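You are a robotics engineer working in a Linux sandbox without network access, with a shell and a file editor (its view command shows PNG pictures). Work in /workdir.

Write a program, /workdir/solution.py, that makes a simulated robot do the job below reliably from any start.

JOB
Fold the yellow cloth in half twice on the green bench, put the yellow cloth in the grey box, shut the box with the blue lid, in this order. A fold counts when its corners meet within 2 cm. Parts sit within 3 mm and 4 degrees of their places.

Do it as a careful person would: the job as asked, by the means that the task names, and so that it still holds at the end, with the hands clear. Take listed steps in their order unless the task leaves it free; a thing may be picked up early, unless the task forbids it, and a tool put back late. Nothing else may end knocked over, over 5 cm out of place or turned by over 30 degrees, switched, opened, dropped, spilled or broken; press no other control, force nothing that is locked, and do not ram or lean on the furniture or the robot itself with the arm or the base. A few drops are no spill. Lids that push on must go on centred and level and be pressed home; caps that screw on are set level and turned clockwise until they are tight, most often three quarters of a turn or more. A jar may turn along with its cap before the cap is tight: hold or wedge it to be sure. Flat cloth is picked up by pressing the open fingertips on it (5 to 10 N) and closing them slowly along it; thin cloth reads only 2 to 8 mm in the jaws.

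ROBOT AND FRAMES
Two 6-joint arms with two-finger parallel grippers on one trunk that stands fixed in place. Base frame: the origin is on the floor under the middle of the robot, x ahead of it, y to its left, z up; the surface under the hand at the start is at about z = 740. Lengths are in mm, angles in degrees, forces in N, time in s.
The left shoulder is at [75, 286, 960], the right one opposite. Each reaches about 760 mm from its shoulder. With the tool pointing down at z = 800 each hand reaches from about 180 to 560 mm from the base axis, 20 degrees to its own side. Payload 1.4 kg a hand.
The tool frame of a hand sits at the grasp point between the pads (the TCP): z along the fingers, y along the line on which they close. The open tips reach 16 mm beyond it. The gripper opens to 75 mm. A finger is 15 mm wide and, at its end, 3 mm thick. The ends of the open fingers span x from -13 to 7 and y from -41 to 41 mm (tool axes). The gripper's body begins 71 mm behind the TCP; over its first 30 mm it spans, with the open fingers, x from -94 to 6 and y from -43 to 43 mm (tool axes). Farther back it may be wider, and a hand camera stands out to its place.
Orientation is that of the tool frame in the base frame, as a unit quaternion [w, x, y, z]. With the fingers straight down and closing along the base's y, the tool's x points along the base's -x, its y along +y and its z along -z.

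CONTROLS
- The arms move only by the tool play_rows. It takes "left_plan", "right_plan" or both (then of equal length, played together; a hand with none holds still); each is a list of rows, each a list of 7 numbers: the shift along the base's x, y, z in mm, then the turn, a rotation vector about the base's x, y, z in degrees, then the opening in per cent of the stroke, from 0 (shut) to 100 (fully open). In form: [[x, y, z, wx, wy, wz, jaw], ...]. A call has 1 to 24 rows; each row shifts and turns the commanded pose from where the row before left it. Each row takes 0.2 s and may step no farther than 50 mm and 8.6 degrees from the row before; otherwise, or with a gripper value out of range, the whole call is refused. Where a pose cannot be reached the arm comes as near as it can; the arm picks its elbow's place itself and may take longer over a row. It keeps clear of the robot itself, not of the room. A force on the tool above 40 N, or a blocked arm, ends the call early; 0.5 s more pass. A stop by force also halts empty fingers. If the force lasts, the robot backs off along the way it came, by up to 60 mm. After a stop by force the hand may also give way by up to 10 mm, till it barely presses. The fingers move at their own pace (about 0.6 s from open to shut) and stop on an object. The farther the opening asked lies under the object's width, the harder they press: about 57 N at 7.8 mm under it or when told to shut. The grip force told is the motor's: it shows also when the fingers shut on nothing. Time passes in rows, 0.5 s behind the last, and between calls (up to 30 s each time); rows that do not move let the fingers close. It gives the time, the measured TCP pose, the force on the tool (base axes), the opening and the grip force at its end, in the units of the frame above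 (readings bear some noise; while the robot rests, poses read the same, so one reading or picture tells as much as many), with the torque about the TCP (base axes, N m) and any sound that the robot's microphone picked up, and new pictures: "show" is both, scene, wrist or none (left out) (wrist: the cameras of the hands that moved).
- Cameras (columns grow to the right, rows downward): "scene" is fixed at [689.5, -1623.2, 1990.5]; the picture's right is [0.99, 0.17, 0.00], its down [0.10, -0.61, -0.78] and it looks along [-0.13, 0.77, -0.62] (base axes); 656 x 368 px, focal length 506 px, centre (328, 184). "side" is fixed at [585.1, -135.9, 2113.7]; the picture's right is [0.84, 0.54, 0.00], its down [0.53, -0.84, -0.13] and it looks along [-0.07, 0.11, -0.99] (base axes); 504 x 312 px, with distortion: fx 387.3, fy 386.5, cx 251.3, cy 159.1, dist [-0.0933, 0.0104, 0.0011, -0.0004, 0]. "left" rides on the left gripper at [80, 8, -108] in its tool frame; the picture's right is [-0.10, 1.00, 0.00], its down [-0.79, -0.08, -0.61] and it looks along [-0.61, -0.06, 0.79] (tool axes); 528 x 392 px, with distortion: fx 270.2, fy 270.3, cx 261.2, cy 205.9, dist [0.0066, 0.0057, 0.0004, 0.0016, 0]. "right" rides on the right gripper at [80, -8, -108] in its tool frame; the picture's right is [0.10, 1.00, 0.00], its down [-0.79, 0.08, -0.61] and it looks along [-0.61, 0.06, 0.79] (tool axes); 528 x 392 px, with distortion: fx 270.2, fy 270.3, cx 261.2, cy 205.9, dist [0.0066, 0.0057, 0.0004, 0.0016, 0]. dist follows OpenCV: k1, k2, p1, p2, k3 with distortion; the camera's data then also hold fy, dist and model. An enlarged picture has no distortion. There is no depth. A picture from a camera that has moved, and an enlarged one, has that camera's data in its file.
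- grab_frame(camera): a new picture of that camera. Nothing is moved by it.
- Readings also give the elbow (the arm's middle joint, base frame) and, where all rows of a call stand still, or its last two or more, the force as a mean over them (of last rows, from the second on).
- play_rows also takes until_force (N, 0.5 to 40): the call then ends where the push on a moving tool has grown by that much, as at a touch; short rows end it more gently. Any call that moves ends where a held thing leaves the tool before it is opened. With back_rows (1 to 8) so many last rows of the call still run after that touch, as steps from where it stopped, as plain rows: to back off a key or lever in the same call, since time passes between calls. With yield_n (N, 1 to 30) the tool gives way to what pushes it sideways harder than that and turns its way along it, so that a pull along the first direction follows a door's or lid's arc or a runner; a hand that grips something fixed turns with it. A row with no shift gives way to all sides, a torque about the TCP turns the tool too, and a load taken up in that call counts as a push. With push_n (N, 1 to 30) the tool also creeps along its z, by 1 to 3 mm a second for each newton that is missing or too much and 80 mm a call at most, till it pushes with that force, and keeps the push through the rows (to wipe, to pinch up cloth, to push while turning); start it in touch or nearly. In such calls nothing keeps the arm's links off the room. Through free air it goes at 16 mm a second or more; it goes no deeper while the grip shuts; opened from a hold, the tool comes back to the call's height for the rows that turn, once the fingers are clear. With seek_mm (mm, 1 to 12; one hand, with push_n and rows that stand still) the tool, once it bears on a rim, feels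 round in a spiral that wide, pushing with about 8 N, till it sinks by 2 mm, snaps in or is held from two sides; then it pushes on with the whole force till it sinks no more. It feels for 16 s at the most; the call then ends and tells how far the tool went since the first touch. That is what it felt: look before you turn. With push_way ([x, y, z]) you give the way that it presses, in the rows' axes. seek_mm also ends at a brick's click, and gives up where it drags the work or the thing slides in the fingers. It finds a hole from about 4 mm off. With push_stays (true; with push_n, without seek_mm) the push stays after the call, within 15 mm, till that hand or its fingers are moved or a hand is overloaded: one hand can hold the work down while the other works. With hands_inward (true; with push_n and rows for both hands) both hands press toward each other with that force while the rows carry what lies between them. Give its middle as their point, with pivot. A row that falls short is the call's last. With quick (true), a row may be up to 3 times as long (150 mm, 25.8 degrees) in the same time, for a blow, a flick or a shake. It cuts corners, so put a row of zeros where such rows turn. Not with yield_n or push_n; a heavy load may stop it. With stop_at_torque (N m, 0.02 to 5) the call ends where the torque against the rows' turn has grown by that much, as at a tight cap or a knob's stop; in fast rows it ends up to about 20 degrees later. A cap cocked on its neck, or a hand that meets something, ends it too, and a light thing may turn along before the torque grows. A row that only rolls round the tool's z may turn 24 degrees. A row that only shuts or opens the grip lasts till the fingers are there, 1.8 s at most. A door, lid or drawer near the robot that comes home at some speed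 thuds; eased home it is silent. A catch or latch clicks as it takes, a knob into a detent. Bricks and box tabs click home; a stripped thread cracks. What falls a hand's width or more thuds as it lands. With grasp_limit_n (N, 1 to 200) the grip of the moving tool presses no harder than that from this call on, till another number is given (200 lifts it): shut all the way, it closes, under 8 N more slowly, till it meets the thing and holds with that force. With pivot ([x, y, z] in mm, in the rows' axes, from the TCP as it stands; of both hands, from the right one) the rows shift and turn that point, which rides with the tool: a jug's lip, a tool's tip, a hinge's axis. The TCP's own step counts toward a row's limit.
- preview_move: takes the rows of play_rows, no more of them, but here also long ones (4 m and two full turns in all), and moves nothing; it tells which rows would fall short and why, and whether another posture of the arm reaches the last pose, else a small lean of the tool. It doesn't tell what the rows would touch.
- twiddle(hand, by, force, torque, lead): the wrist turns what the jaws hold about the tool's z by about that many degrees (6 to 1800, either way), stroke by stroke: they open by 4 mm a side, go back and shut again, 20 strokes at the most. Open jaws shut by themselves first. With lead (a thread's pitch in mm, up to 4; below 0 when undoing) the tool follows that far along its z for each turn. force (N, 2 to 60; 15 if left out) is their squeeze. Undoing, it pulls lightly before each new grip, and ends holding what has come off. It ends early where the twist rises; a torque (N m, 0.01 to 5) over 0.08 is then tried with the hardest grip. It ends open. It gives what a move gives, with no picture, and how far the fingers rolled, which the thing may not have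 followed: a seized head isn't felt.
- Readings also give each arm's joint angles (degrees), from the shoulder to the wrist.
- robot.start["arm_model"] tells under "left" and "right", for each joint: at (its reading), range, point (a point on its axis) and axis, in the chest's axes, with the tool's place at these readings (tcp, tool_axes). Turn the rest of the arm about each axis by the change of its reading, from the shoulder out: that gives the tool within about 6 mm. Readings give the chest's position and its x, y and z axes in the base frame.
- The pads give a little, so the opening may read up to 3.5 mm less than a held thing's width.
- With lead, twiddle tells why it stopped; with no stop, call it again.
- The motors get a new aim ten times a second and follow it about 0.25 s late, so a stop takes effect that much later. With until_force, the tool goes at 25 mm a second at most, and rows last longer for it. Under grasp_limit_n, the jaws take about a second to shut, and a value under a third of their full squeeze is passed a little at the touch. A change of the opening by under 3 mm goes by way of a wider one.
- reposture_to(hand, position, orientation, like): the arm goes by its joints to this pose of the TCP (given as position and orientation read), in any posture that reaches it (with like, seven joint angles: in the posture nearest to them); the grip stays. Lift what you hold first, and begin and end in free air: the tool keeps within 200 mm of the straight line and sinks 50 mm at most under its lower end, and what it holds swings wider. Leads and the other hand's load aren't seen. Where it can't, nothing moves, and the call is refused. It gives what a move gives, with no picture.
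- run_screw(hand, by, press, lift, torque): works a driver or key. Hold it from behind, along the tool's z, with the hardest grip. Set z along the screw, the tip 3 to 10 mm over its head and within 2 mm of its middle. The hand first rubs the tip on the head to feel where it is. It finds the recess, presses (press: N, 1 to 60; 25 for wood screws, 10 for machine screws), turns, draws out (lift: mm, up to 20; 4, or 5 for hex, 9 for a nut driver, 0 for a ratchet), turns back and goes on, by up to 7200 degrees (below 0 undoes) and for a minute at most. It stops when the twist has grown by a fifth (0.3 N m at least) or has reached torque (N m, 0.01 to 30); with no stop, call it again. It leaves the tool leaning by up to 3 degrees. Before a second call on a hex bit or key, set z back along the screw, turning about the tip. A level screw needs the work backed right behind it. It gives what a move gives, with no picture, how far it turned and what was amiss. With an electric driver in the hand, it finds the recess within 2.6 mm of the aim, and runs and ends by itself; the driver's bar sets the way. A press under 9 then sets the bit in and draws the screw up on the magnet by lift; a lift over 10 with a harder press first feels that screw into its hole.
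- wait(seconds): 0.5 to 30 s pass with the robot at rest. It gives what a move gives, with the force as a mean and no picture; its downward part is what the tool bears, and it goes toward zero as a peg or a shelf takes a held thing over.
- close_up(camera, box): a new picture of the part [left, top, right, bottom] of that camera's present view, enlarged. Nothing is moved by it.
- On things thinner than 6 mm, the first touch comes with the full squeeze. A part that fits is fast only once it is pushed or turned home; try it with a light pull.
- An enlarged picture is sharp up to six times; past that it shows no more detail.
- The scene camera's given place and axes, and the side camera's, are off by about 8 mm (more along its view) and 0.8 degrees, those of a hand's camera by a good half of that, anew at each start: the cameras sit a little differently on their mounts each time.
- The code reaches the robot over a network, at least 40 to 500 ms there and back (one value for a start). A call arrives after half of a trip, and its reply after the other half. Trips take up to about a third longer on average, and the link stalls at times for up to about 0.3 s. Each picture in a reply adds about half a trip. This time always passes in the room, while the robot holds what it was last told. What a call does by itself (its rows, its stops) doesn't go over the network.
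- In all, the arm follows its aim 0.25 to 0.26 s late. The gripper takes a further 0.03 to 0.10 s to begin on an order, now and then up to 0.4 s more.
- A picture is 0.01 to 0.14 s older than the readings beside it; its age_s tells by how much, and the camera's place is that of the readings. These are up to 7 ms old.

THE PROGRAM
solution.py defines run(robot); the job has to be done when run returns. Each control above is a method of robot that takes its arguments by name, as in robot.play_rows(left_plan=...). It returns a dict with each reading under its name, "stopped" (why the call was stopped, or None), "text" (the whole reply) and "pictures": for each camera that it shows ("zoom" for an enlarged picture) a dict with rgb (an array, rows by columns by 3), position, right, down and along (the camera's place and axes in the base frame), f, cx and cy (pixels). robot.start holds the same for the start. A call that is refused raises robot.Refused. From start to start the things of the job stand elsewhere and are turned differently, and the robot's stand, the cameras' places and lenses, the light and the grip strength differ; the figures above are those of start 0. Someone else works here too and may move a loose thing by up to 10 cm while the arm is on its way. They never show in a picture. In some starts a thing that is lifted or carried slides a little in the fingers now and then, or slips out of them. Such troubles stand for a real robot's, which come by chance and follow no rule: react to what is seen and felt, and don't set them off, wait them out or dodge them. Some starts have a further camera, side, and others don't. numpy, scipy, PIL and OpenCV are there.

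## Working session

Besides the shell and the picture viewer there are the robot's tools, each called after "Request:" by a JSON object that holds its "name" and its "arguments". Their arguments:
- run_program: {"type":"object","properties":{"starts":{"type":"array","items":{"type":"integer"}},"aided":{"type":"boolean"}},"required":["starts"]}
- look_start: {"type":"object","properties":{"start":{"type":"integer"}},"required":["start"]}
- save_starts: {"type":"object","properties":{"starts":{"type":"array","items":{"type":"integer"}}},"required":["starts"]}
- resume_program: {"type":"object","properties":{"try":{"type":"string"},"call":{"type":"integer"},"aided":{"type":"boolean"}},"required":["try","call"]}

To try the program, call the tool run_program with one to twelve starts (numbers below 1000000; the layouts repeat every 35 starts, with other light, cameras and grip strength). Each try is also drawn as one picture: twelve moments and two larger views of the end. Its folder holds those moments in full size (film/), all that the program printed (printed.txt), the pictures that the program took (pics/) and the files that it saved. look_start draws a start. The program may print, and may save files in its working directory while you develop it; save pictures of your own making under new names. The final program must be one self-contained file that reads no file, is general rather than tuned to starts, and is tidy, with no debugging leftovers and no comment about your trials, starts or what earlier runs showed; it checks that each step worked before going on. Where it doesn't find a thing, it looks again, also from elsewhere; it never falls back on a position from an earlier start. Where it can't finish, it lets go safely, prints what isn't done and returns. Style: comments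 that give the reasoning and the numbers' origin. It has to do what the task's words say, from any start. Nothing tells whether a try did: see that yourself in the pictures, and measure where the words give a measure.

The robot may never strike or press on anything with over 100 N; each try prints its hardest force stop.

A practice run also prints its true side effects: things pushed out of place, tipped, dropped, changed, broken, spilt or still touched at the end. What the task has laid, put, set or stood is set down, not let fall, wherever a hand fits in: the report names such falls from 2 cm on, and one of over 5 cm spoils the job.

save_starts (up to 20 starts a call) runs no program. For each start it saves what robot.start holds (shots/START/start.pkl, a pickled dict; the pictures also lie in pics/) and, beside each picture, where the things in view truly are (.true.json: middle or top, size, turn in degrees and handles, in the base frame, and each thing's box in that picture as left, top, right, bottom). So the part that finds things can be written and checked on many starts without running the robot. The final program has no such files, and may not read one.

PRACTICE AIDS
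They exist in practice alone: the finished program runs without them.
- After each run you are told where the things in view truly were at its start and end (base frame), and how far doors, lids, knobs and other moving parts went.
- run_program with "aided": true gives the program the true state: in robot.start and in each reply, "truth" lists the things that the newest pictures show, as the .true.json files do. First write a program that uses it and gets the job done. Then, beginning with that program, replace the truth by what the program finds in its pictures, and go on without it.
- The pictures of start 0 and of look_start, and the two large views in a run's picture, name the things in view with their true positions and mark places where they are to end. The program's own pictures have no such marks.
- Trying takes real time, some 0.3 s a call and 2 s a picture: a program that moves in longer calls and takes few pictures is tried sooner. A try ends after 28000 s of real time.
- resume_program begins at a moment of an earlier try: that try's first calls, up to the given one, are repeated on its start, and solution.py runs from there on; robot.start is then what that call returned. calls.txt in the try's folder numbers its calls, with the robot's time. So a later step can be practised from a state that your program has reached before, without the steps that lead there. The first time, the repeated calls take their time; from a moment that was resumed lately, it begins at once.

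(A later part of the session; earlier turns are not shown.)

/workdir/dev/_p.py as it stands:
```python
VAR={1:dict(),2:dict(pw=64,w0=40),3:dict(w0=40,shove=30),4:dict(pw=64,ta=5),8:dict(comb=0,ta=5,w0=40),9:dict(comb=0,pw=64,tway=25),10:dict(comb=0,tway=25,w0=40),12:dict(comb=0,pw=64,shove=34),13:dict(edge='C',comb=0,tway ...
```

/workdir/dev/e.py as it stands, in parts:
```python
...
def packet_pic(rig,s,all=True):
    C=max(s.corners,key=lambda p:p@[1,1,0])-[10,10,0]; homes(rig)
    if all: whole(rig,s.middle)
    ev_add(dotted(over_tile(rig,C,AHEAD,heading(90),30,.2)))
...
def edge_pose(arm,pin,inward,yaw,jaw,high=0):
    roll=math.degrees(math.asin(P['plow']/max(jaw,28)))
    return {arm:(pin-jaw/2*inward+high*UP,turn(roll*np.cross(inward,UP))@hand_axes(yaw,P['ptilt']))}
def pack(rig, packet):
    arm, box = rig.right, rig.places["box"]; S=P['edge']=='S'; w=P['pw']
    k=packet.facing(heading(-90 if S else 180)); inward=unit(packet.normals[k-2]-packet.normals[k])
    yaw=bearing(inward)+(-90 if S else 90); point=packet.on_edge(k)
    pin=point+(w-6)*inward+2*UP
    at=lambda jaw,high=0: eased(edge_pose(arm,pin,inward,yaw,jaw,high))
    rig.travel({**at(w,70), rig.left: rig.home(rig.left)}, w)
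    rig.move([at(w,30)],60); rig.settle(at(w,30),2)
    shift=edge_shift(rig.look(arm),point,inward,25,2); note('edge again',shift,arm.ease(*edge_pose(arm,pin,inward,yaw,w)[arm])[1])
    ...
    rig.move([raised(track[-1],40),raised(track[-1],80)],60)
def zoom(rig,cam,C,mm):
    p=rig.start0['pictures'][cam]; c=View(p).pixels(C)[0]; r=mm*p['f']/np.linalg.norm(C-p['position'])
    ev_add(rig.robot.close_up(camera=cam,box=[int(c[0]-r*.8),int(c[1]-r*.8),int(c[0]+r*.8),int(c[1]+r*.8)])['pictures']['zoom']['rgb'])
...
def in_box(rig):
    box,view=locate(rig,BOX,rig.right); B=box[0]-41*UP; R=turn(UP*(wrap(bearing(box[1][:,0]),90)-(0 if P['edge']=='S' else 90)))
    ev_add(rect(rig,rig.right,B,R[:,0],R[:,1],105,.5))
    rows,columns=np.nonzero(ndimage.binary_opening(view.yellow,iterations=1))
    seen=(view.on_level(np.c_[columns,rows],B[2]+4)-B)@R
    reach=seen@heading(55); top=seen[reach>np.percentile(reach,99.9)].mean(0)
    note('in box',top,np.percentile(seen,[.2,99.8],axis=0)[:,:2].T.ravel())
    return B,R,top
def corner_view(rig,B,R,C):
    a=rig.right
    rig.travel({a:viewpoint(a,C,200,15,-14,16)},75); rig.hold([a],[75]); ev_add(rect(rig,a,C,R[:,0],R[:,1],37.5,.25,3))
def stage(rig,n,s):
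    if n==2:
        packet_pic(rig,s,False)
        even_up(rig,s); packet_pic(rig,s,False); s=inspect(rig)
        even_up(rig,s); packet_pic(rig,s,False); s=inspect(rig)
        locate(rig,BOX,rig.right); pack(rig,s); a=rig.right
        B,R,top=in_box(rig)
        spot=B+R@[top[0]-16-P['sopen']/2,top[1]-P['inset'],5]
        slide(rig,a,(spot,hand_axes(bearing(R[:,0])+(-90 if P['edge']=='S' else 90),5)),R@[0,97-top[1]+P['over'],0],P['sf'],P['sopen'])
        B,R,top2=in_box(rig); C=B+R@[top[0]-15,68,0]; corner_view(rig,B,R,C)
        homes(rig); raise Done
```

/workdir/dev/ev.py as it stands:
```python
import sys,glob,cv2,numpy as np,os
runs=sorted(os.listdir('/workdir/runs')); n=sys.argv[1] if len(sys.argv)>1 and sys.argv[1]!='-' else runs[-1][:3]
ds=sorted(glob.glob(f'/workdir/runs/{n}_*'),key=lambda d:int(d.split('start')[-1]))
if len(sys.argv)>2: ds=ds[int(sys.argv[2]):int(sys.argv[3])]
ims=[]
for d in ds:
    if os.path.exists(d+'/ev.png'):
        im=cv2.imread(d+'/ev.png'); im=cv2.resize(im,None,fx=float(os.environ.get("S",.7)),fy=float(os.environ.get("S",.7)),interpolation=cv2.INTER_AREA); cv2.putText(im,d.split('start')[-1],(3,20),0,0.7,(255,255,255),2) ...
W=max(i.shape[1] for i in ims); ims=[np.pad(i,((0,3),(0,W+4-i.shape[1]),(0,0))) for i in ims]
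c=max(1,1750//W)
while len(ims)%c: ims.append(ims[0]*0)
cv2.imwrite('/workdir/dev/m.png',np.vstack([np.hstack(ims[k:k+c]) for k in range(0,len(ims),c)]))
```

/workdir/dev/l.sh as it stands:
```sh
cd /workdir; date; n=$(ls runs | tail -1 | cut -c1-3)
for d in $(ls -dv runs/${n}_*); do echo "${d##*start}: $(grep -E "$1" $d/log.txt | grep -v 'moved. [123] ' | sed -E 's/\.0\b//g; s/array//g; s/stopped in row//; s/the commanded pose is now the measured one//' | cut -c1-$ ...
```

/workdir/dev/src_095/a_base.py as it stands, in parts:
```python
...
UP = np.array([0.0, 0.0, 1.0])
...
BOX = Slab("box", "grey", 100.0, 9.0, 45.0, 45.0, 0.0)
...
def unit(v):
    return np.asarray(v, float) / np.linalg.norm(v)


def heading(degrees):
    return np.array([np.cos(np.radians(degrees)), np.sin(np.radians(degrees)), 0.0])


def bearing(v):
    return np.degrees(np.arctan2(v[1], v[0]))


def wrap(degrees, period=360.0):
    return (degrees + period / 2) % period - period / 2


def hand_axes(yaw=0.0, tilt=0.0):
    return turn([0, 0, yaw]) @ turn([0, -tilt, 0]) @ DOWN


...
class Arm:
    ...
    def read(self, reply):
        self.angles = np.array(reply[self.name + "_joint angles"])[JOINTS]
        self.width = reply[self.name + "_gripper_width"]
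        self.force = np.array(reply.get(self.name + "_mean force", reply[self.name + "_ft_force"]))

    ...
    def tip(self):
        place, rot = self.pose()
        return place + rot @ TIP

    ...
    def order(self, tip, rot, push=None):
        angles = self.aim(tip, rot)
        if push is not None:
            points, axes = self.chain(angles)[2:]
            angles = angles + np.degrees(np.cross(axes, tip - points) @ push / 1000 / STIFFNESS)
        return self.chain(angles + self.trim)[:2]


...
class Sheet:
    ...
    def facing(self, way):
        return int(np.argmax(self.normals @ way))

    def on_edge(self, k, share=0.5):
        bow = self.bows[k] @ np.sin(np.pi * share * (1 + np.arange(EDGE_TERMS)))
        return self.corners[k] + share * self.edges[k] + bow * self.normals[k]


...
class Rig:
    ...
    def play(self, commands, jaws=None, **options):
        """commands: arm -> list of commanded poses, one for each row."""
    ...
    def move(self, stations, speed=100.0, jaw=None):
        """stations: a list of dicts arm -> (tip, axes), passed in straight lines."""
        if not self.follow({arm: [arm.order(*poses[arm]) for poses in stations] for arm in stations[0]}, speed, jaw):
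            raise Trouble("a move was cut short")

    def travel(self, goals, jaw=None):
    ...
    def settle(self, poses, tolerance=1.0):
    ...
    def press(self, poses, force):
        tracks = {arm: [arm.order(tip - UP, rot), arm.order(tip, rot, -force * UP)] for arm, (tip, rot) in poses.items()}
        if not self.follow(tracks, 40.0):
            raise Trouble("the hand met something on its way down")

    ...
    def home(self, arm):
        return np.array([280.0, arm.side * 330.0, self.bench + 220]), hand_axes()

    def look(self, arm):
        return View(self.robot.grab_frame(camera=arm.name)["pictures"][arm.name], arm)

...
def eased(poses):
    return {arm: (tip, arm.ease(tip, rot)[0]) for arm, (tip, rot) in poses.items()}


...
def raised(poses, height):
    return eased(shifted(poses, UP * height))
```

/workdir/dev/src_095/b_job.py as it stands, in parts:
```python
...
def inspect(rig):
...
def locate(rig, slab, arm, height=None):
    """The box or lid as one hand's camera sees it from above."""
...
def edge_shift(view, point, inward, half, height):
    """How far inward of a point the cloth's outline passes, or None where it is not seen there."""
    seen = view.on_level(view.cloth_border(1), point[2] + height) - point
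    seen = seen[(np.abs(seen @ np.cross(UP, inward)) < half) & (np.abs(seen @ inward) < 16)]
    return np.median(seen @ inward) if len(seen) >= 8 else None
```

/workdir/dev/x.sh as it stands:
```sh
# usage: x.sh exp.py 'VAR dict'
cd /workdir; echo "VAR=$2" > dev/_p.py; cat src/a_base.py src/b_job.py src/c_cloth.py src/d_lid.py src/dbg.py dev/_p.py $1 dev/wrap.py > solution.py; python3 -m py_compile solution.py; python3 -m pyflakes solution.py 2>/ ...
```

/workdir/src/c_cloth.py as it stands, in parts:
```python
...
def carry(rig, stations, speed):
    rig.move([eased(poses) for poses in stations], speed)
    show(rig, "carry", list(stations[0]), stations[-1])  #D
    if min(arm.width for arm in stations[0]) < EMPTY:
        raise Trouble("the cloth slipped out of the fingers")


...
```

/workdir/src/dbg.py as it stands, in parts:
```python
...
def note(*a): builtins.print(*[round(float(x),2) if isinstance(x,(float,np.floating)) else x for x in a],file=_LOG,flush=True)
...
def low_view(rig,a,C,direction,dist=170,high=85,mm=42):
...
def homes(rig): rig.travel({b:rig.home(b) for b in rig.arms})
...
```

View /workdir/dev/m.png

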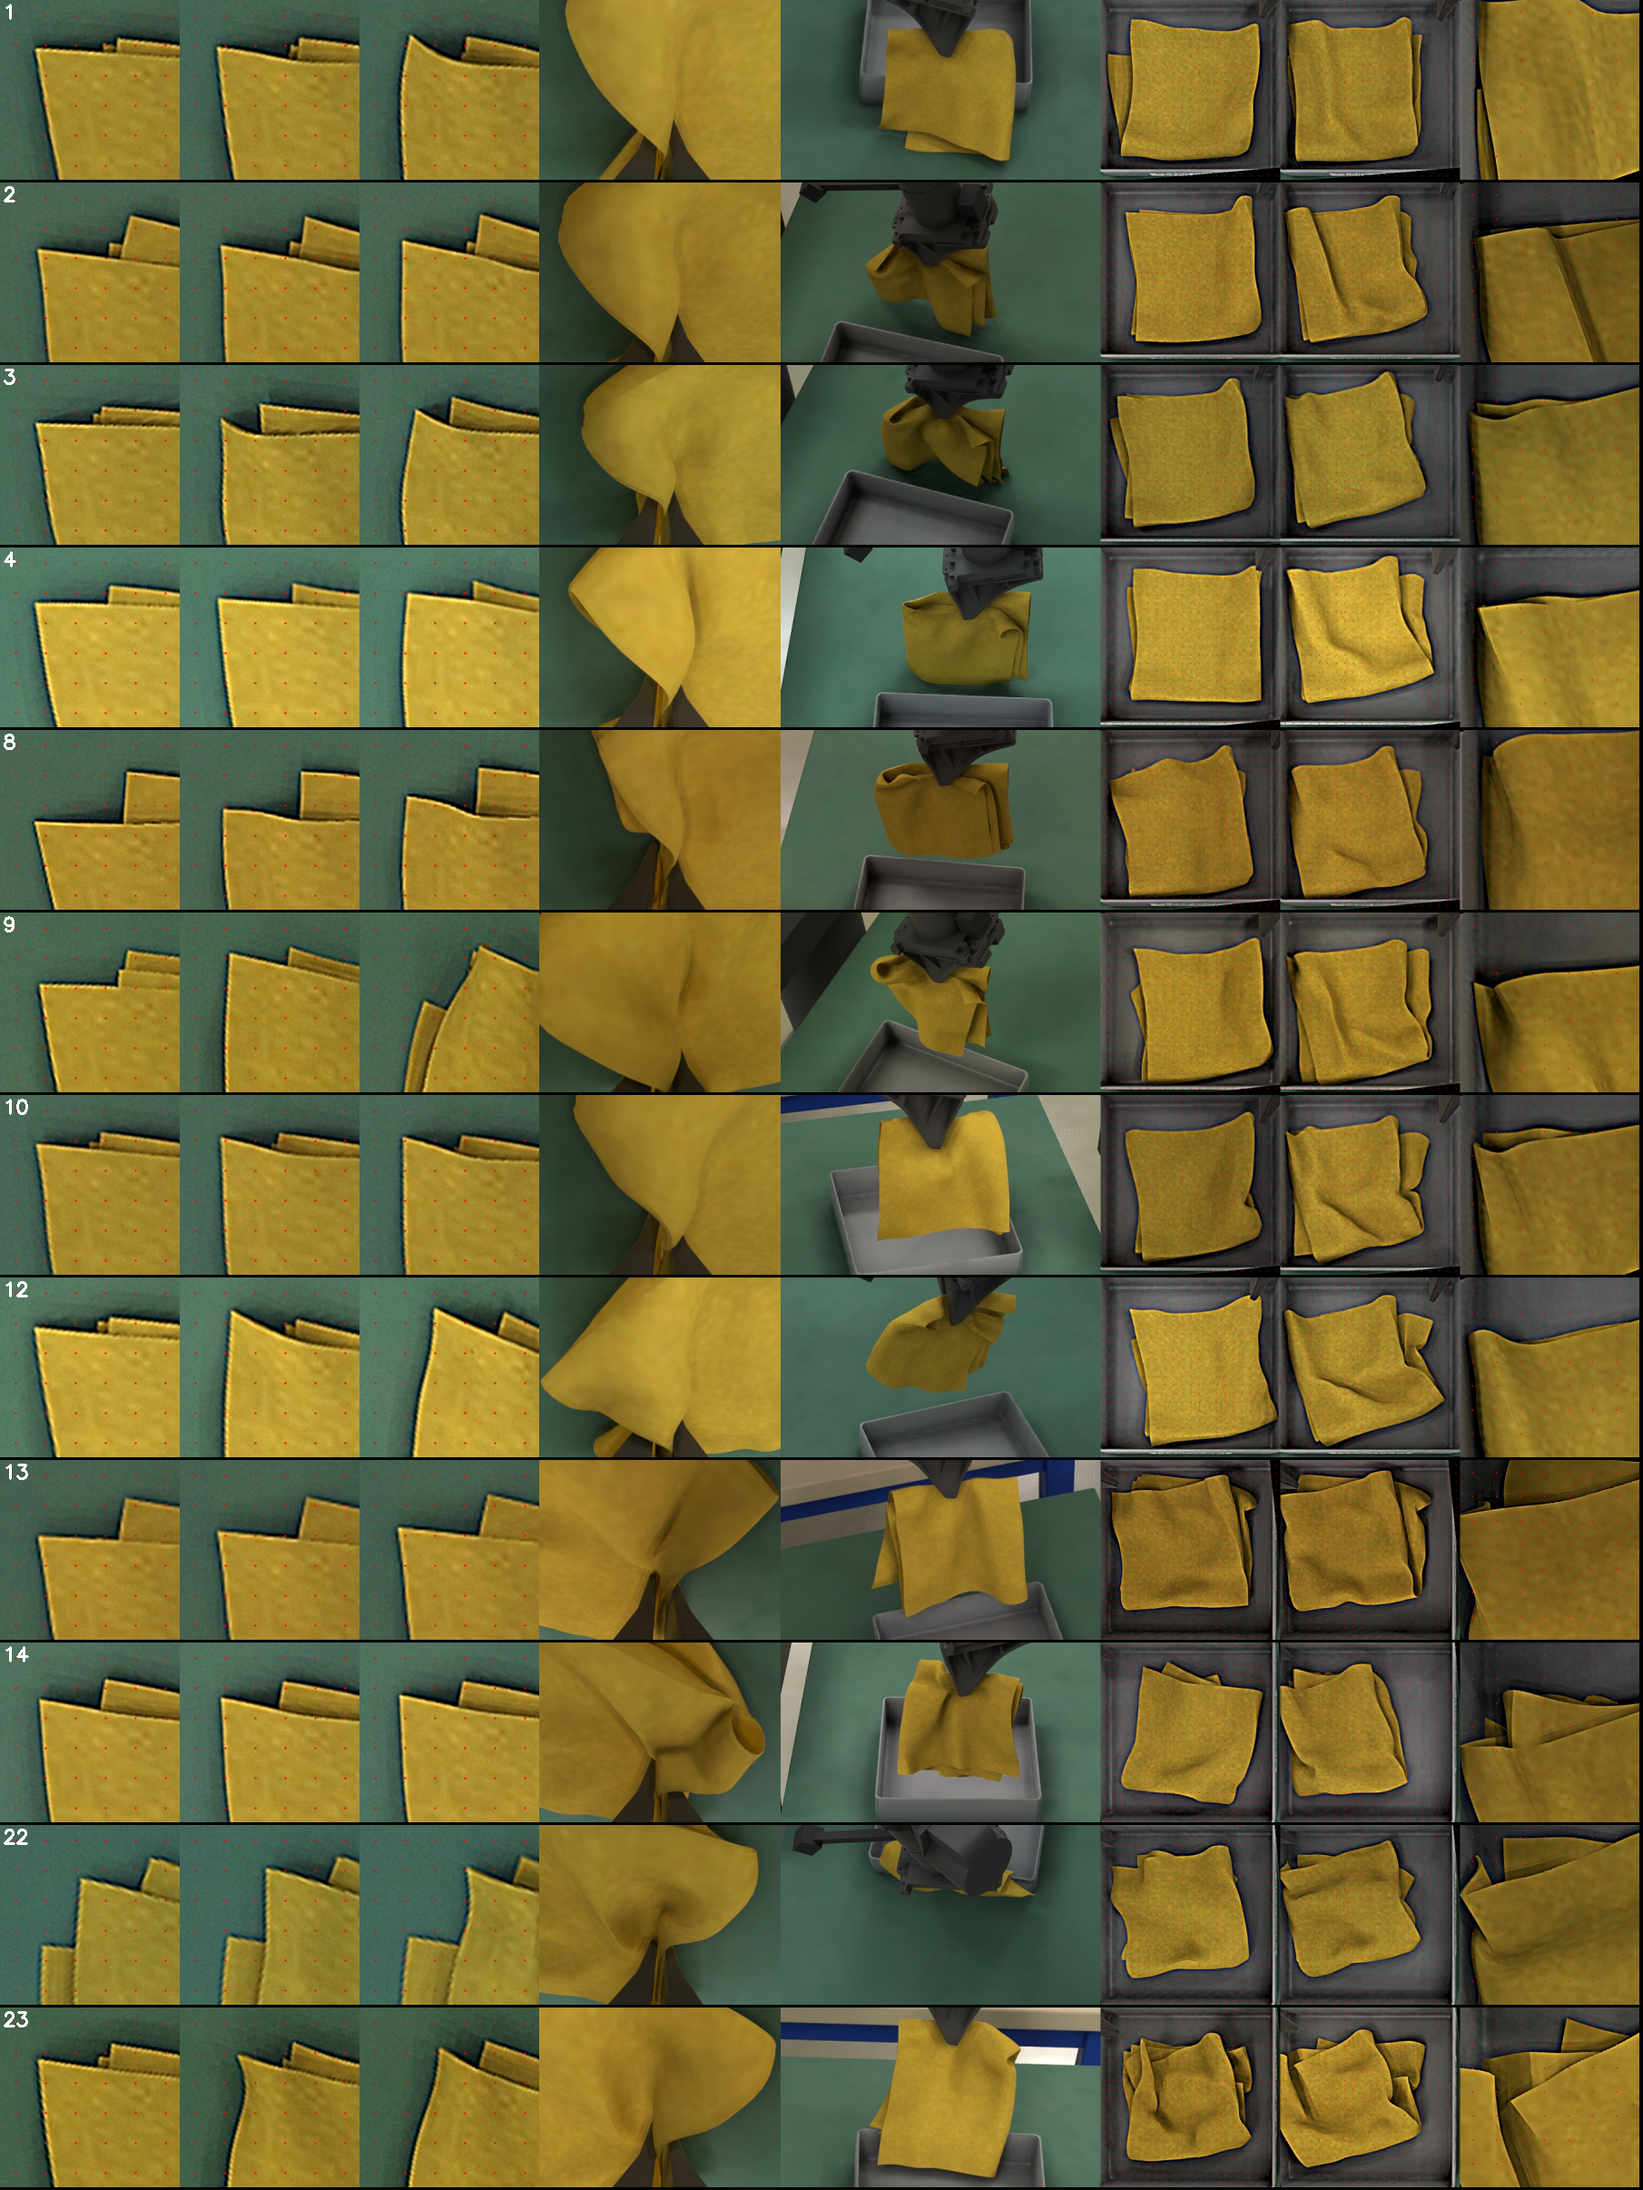

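```bash
cd /workdir && cp dev/e.py dev/e42.py && python3 - <<'EOF'
e=open('dev/e.py').read()
a=e.index('def pack('); b=e.index('def zoom(')
e=e[:a]+'''D.update(share=.5,top=165,rdrag=30,pout=6,sym=0)
def take(rig, packet):
    arm = rig.right; w=P['pw']
    k=packet.facing(heading(-90)); inward=unit(packet.normals[k-2]-packet.normals[k])
    yaw=bearing(inward)-90; point=packet.on_edge(k,P['share'])
    pin=point+(w-P['pout'])*inward+2*UP
    at=lambda jaw,high=0: eased(edge_pose(arm,pin-P['sym']*(w-jaw)/2*inward,inward,yaw,jaw,high))
    rig.travel({**at(w,70), rig.left: rig.home(rig.left)}, w)
    rig.move([at(w,30)],60); rig.settle(at(w,30),2)
    shift=edge_shift(rig.look(arm),point,inward,25,2); note('edge again',shift)
    pin=pin+(shift or 0)*inward
    rig.move([at(w,12)],60); rig.settle(at(w,12))
    rig.press(at(w),P['pforce'])
    jaws=list(np.linspace(w,0,2+w//5)[1:])+[0,0]
    rig.play({arm:[arm.order(*at(max(j,8))[arm],-P['pforce']*UP+2*inward) for j in jaws]},jaws)
    note('gather',arm.width,arm.tip()-pin); arm.trim=np.zeros(6)
    grip=at(8)[arm][0]; rig.move([at(8)],60)
    return grip,yaw,inward
def lay(rig,grip,yaw,inward,end,final,stations):
    arm=rig.right; way=heading(final-90); T=P['ptilt']
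    pose=lambda place,y:{arm:(place,hand_axes(y,T))}
    path=[pose(end-back*way+high*UP,final) for back,high in stations]
    rise=[grip+up*UP+along*inward for up,along in ((15,0),(70,10),(stations[0][1]+4,30))]
    over=path[0][arm][0]
    carry(rig,[pose(p,yaw) for p in rise],70)
    carry(rig,[pose(rise[-1]+t*(over-rise[-1]),yaw+t*(final-yaw)) for t in (.25,.5,.75,1)],80)
    carry(rig,path[1:],50)
    jaws=[10,15,20,26,32,36,36]; last=path[-1][arm][0]
    track=[eased(pose(last+(j-8)/2*way-4*UP,final)) for j in jaws]
    rig.play({arm:[arm.order(*p[arm]) for p in track]},jaws)
    rig.move([raised(track[-1],40),raised(track[-1],80)],60)
def relay_packet(rig,packet):
    grip,yaw,inward=take(rig,packet); d=P['rdrag']; end=grip*[1,1,0]+rig.bench*UP+[0,-20,0]
    lay(rig,grip,yaw,inward,end,0,((105+d,P['top']),(100+d,100),(50+d,55),(20+d/2,30),(0,14)))
def pack(rig, packet):
    box = rig.places["box"]; grip,yaw,inward=take(rig,packet)
    final=wrap(bearing(box[1][:,0]),90); way=heading(final-90); c=P['comb']
    end=box[0]*[1,1,0]+(rig.bench+4)*UP+(97-P['wall']-(P['pw']-50)*.7)*way+(P['share']-.5)*150*heading(final)
    lay(rig,grip,yaw,inward,end,final,((190,c+20),(152,c),(95,c-22),(45,45),(15,24),(0,14)))
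'''+e[b:]
a=e.index('def stage(')
e=e[:a]+'''def stage(rig,n,s):
    if n==2:
        packet_pic(rig,s,False)
        relay_packet(rig,s); s=inspect(rig); packet_pic(rig,s)
        C=max(s.corners,key=lambda p:p@[1,1,0]); low_view(rig,rig.left,C,-110,150,75,32); homes(rig)
        locate(rig,BOX,rig.right); pack(rig,s); a=rig.right
        B,R,top=in_box(rig); corner_view(rig,B,R,B+R@(top*[1,1,0]-[12,12,0]))
        homes(rig); raise Done
'''
open('dev/e.py','w').write(e)
EOF
bash dev/x.sh dev/e.py "{1:dict(),2:dict(pw=64),3:dict(pw=64),4:dict(pw=64,share=.68),8:dict(share=.68),9:dict(pw=75),10:dict(pw=64,rdrag=70),12:dict(pw=64,sym=1),13:dict(pw=64,share=.35),14:dict(pw=40),22:dict(pw=64,rdrag=0),23:dict(pw=75,share=.62)}"
```

```text
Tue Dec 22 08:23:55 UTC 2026
```

Request:
{"name": "run_program", "arguments": {"starts": [1,2,3,4,8,9,10,12,13,14,22,23], "aided": true}}

```text
start 1: the program ran to its end; ended at 31 s after 25 calls; force stops 0; side effects: none; picture: runs/102_start1/film.png
truly, at the start (base frame, mm): yellow cloth middle [479.0, -72.0, 741.0]; green bench top [599.0, -50.0, 740.0], turned -90.0 degrees; box top [450.0, -370.0, 744.0], turned -90.0 degrees; blue lid middle [436.0, 246.0, 758.0], turned 1.0 degrees; grey box middle [450.0, -370.0, 762.0], turned -90.0 degrees
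truly, at the end (base frame, mm): yellow cloth middle [479.0, -72.0, 741.0]; green bench top [599.0, -50.0, 740.0], turned -90.0 degrees; box top [450.0, -370.0, 744.0], turned -90.0 degrees; blue lid middle [436.0, 246.0, 758.0], turned 1.0 degrees; grey box middle [450.0, -370.0, 762.0], turned -90.0 degrees
fold: there is no room to lay the cloth

start 2: the program ran to its end; ended at 211 s after 130 calls; force stops 0; side effects: none; picture: runs/102_start2/film.png
truly, at the start (base frame, mm): yellow cloth middle [447.0, -26.0, 741.0]; green bench top [549.0, -50.0, 740.0], turned -90.0 degrees; box top [400.0, -370.0, 744.0], turned -90.0 degrees; blue lid middle [412.0, 326.0, 758.0], turned -103.0 degrees; grey box middle [400.0, -370.0, 762.0], turned -90.0 degrees
truly, at the end (base frame, mm): yellow cloth middle [396.0, -380.0, 751.0]; green bench top [549.0, -50.0, 740.0], turned -90.0 degrees; box top [400.0, -370.0, 744.0], turned -90.0 degrees; blue lid middle [412.0, 326.0, 758.0], turned -103.0 degrees; grey box middle [400.0, -370.0, 762.0], turned -90.0 degrees

start 3: the program ran to its end; ended at 241 s after 133 calls; force stops 0; side effects: none; picture: runs/102_start3/film.png
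truly, at the start (base frame, mm): yellow cloth middle [392.0, 21.0, 741.0]; green bench top [549.0, 0.0, 740.0], turned -90.0 degrees; box top [400.0, -320.0, 744.0], turned -90.0 degrees; blue lid middle [432.0, 356.0, 758.0], turned 54.0 degrees; grey box middle [400.0, -320.0, 762.0], turned -90.0 degrees
truly, at the end (base frame, mm): yellow cloth middle [396.0, -325.0, 751.0]; green bench top [549.0, 0.0, 740.0], turned -90.0 degrees; box top [400.0, -320.0, 744.0], turned -90.0 degrees; blue lid middle [432.0, 356.0, 758.0], turned 54.0 degrees; grey box middle [400.0, -320.0, 762.0], turned -90.0 degrees

start 4: the program ran to its end; ended at 218 s after 129 calls; force stops 0; side effects: none; picture: runs/102_start4/film.png
truly, at the start (base frame, mm): yellow cloth middle [375.0, 2.0, 741.0]; green bench top [549.0, 0.0, 740.0], turned -90.0 degrees; box top [400.0, -320.0, 744.0], turned -90.0 degrees; blue lid middle [519.0, 420.0, 758.0], turned 106.0 degrees; grey box middle [400.0, -320.0, 762.0], turned -90.0 degrees
truly, at the end (base frame, mm): yellow cloth middle [407.0, -314.0, 753.0]; green bench top [549.0, 0.0, 740.0], turned -90.0 degrees; box top [400.0, -320.0, 744.0], turned -90.0 degrees; blue lid middle [519.0, 420.0, 758.0], turned 106.0 degrees; grey box middle [400.0, -320.0, 762.0], turned -90.0 degrees

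start 8: the program ran to its end; ended at 213 s after 127 calls; force stops 0; side effects: none; picture: runs/102_start8/film.png
truly, at the start (base frame, mm): yellow cloth middle [514.0, -42.0, 741.0]; green bench top [649.0, -50.0, 740.0], turned -90.0 degrees; box top [500.0, -370.0, 744.0], turned -90.0 degrees; blue lid middle [570.0, 317.0, 758.0], turned 94.0 degrees; grey box middle [500.0, -370.0, 762.0], turned -90.0 degrees
truly, at the end (base frame, mm): yellow cloth middle [512.0, -302.0, 767.0]; green bench top [649.0, -50.0, 740.0], turned -90.0 degrees; box top [500.0, -370.0, 744.0], turned -90.0 degrees; blue lid middle [570.0, 317.0, 758.0], turned 94.0 degrees; grey box middle [500.0, -370.0, 762.0], turned -90.0 degrees

start 9: the program ran to its end; ended at 232 s after 130 calls; force stops 0; side effects: none; picture: runs/102_start9/film.png
truly, at the start (base frame, mm): yellow cloth middle [396.0, -46.0, 741.0]; green bench top [549.0, 0.0, 740.0], turned -90.0 degrees; box top [400.0, -320.0, 744.0], turned -90.0 degrees; blue lid middle [459.0, 301.0, 758.0], turned -161.0 degrees; grey box middle [400.0, -320.0, 762.0], turned -90.0 degrees
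truly, at the end (base frame, mm): yellow cloth middle [394.0, -329.0, 753.0]; green bench top [549.0, 0.0, 740.0], turned -90.0 degrees; box top [400.0, -320.0, 744.0], turned -90.0 degrees; blue lid middle [459.0, 301.0, 758.0], turned -161.0 degrees; grey box middle [400.0, -320.0, 762.0], turned -90.0 degrees

start 10: the program ran to its end; ended at 263 s after 126 calls; force stops 0; side effects: none; picture: runs/102_start10/film.png
truly, at the start (base frame, mm): yellow cloth middle [380.0, -56.0, 741.0]; green bench top [549.0, -50.0, 740.0], turned -90.0 degrees; box top [400.0, -370.0, 744.0], turned -90.0 degrees; blue lid middle [454.0, 301.0, 758.0], turned 178.0 degrees; grey box middle [400.0, -370.0, 762.0], turned -90.0 degrees
truly, at the end (base frame, mm): yellow cloth middle [396.0, -381.0, 752.0]; green bench top [549.0, -50.0, 740.0], turned -90.0 degrees; box top [400.0, -370.0, 744.0], turned -90.0 degrees; blue lid middle [454.0, 301.0, 758.0], turned 178.0 degrees; grey box middle [400.0, -370.0, 762.0], turned -90.0 degrees

start 12: the program ran to its end; ended at 227 s after 130 calls; force stops 0; side effects: none; picture: runs/102_start12/film.png
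truly, at the start (base frame, mm): yellow cloth middle [458.0, -19.0, 741.0]; green bench top [599.0, 0.0, 740.0], turned -90.0 degrees; box top [450.0, -320.0, 744.0], turned -90.0 degrees; blue lid middle [472.0, 371.0, 758.0], turned 111.0 degrees; grey box middle [450.0, -320.0, 762.0], turned -90.0 degrees
truly, at the end (base frame, mm): yellow cloth middle [444.0, -330.0, 752.0]; green bench top [599.0, 0.0, 740.0], turned -90.0 degrees; box top [450.0, -320.0, 744.0], turned -90.0 degrees; blue lid middle [472.0, 371.0, 758.0], turned 111.0 degrees; grey box middle [450.0, -320.0, 762.0], turned -90.0 degrees

start 13: the program ran to its end; ended at 245 s after 131 calls; force stops 0; side effects: none; picture: runs/102_start13/film.png
truly, at the start (base frame, mm): yellow cloth middle [426.0, -17.0, 741.0]; green bench top [599.0, 0.0, 740.0], turned -90.0 degrees; box top [450.0, -320.0, 744.0], turned -90.0 degrees; blue lid middle [504.0, 355.0, 758.0], turned 124.0 degrees; grey box middle [450.0, -320.0, 762.0], turned -90.0 degrees
truly, at the end (base frame, mm): yellow cloth middle [442.0, -327.0, 752.0]; green bench top [599.0, 0.0, 740.0], turned -90.0 degrees; box top [450.0, -320.0, 744.0], turned -90.0 degrees; blue lid middle [504.0, 355.0, 758.0], turned 124.0 degrees; grey box middle [450.0, -320.0, 762.0], turned -90.0 degrees

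start 14: the program ran to its end; ended at 227 s after 132 calls; force stops 0; side effects: none; picture: runs/102_start14/film.png
truly, at the start (base frame, mm): yellow cloth middle [416.0, -40.0, 741.0]; green bench top [549.0, -50.0, 740.0], turned -90.0 degrees; box top [400.0, -370.0, 744.0], turned -90.0 degrees; blue lid middle [440.0, 389.0, 758.0], turned -97.0 degrees; grey box middle [400.0, -370.0, 762.0], turned -90.0 degrees
truly, at the end (base frame, mm): yellow cloth middle [396.0, -367.0, 750.0]; green bench top [549.0, -50.0, 740.0], turned -90.0 degrees; box top [400.0, -370.0, 744.0], turned -90.0 degrees; blue lid middle [440.0, 389.0, 758.0], turned -97.0 degrees; grey box middle [400.0, -370.0, 762.0], turned -90.0 degrees

start 22: the program ran to its end; ended at 234 s after 130 calls; force stops 0; side effects: none; picture: runs/102_start22/film.png
truly, at the start (base frame, mm): yellow cloth middle [412.0, -37.0, 741.0]; green bench top [549.0, -50.0, 740.0], turned -90.0 degrees; box top [400.0, -370.0, 744.0], turned -90.0 degrees; blue lid middle [371.0, 266.0, 758.0], turned 139.0 degrees; grey box middle [400.0, -370.0, 762.0], turned -90.0 degrees
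truly, at the end (base frame, mm): yellow cloth middle [389.0, -386.0, 754.0]; green bench top [549.0, -50.0, 740.0], turned -90.0 degrees; box top [400.0, -370.0, 744.0], turned -90.0 degrees; blue lid middle [371.0, 266.0, 758.0], turned 139.0 degrees; grey box middle [400.0, -370.0, 762.0], turned -90.0 degrees

start 23: the program ran to its end; ended at 248 s after 129 calls; force stops 0; side effects: none; picture: runs/102_start23/film.png
truly, at the start (base frame, mm): yellow cloth middle [369.0, -37.0, 741.0]; green bench top [549.0, -50.0, 740.0], turned -90.0 degrees; box top [400.0, -370.0, 744.0], turned -90.0 degrees; blue lid middle [507.0, 324.0, 758.0], turned 144.0 degrees; grey box middle [400.0, -370.0, 762.0], turned -90.0 degrees
truly, at the end (base frame, mm): yellow cloth middle [397.0, -372.0, 754.0]; green bench top [549.0, -50.0, 740.0], turned -90.0 degrees; box top [400.0, -370.0, 744.0], turned -90.0 degrees; blue lid middle [507.0, 324.0, 758.0], turned 144.0 degrees; grey box middle [400.0, -370.0, 762.0], turned -90.0 degrees
```

```bash
cd /workdir && W=60 bash dev/l.sh 'TROUBLE|^extents|^gather|in box|STOPPED|grey box' | cut -c1-320; S=.75 X=2400 python3 dev/ev.py - 0 12
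```

```text
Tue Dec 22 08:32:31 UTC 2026
1: TROUBLE fold there is no room to lay the cloth|
2: extents [118, 111] 3.8 2.8|gather 3.9 [-0.3 -5.1  1.5]|gather 4.7 [-1.3 -2.7  2. ]|in box [70.3 61.2  4. ] [-80.9  76.1 -87.3  62.9]|
3: STOPPED 100.6 [' 11 (left hand): the held thing left the too|extents [120, 114] 4.8 3.6|gather 4.8 [ 0.3 -5.7  1.1]|gather 3.9 [ 1.4 -4.3  1.3]|in box [69.4 66.5  4. ] [-80.   79.5 -86.5  72.7]|
4: extents [117, 112] 3.8 5|gather 6.7 [-0.6 -7.7 -0.1]|gather 7.6 [-1.3 -7.2 -0.5]|in box [76.2 68.5  4. ] [-68.3  93.9 -66.   91.5]|
8: extents [114, 113] 3.7 3.1|gather 7.7 [-0.9 -0.6  2.4]|gather 3.5 [ 0.6 -1.1  2.8]|in box [ 66.  147.7   4. ] [-46.4  76.7 -75.3 198.1]|
9: extents [119, 115] 4.3 3.3|gather 8.7 [-1.  -0.9  1.7]|gather 7.2 [-0.1 -2.5  2.6]|in box [80.1 46.   4. ] [-80.9  79.9 -85.3  64.8]|
10: extents [118, 115] 4.8 2.7|gather 3.8 [ 0.9 -5.5  2.8]|gather 3.8 [ 2.5 -5.8  2.6]|in box [61.5 67.6  4. ] [-82.7  84.5 -89.5  66.8]|
12: extents [120, 115] 4.9 3.2|gather 3.8 [  3.9 -24.2   1.3]|gather 4.6 [  2.5 -23.5   2. ]|in box [39.6 73.4  4. ] [-84.5  81.9 -87.7  76.8]|
13: extents [121, 119] 5 4.5|gather 4.4 [ 0.8 -3.1  1.8]|gather 4.5 [ 0.4 -5.2  1.1]|in box [57.  64.5  4. ] [-81.7  74.3 -85.7  67.7]|
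14: extents [127, 111] 3.3 2.8|gather 4.4 [ 0.3 -1.6  1.9]|gather 5.2 [ 0.6 -5.3  1.8]|in box [64.8 78.7  4. ] [-84.   78.2 -75.4  81.3]|
22: extents [120, 115] 3.7 3|gather 6.9 [2.6 0.1 2.3]|gather 4.6 [ 4.4 -2.5  1.5]|in box [59.  53.7  4. ] [-89.6  71.8 -93.8  54.8]|
23: extents [115, 121] 3.6 2.9|gather 7.4 [-0.8 -4.6  0.7]|gather 8 [-1.1 -4.1  0.8]|in box [88.7 38.3  4. ] [-82.5  88.  -77.4  82.6]|
```

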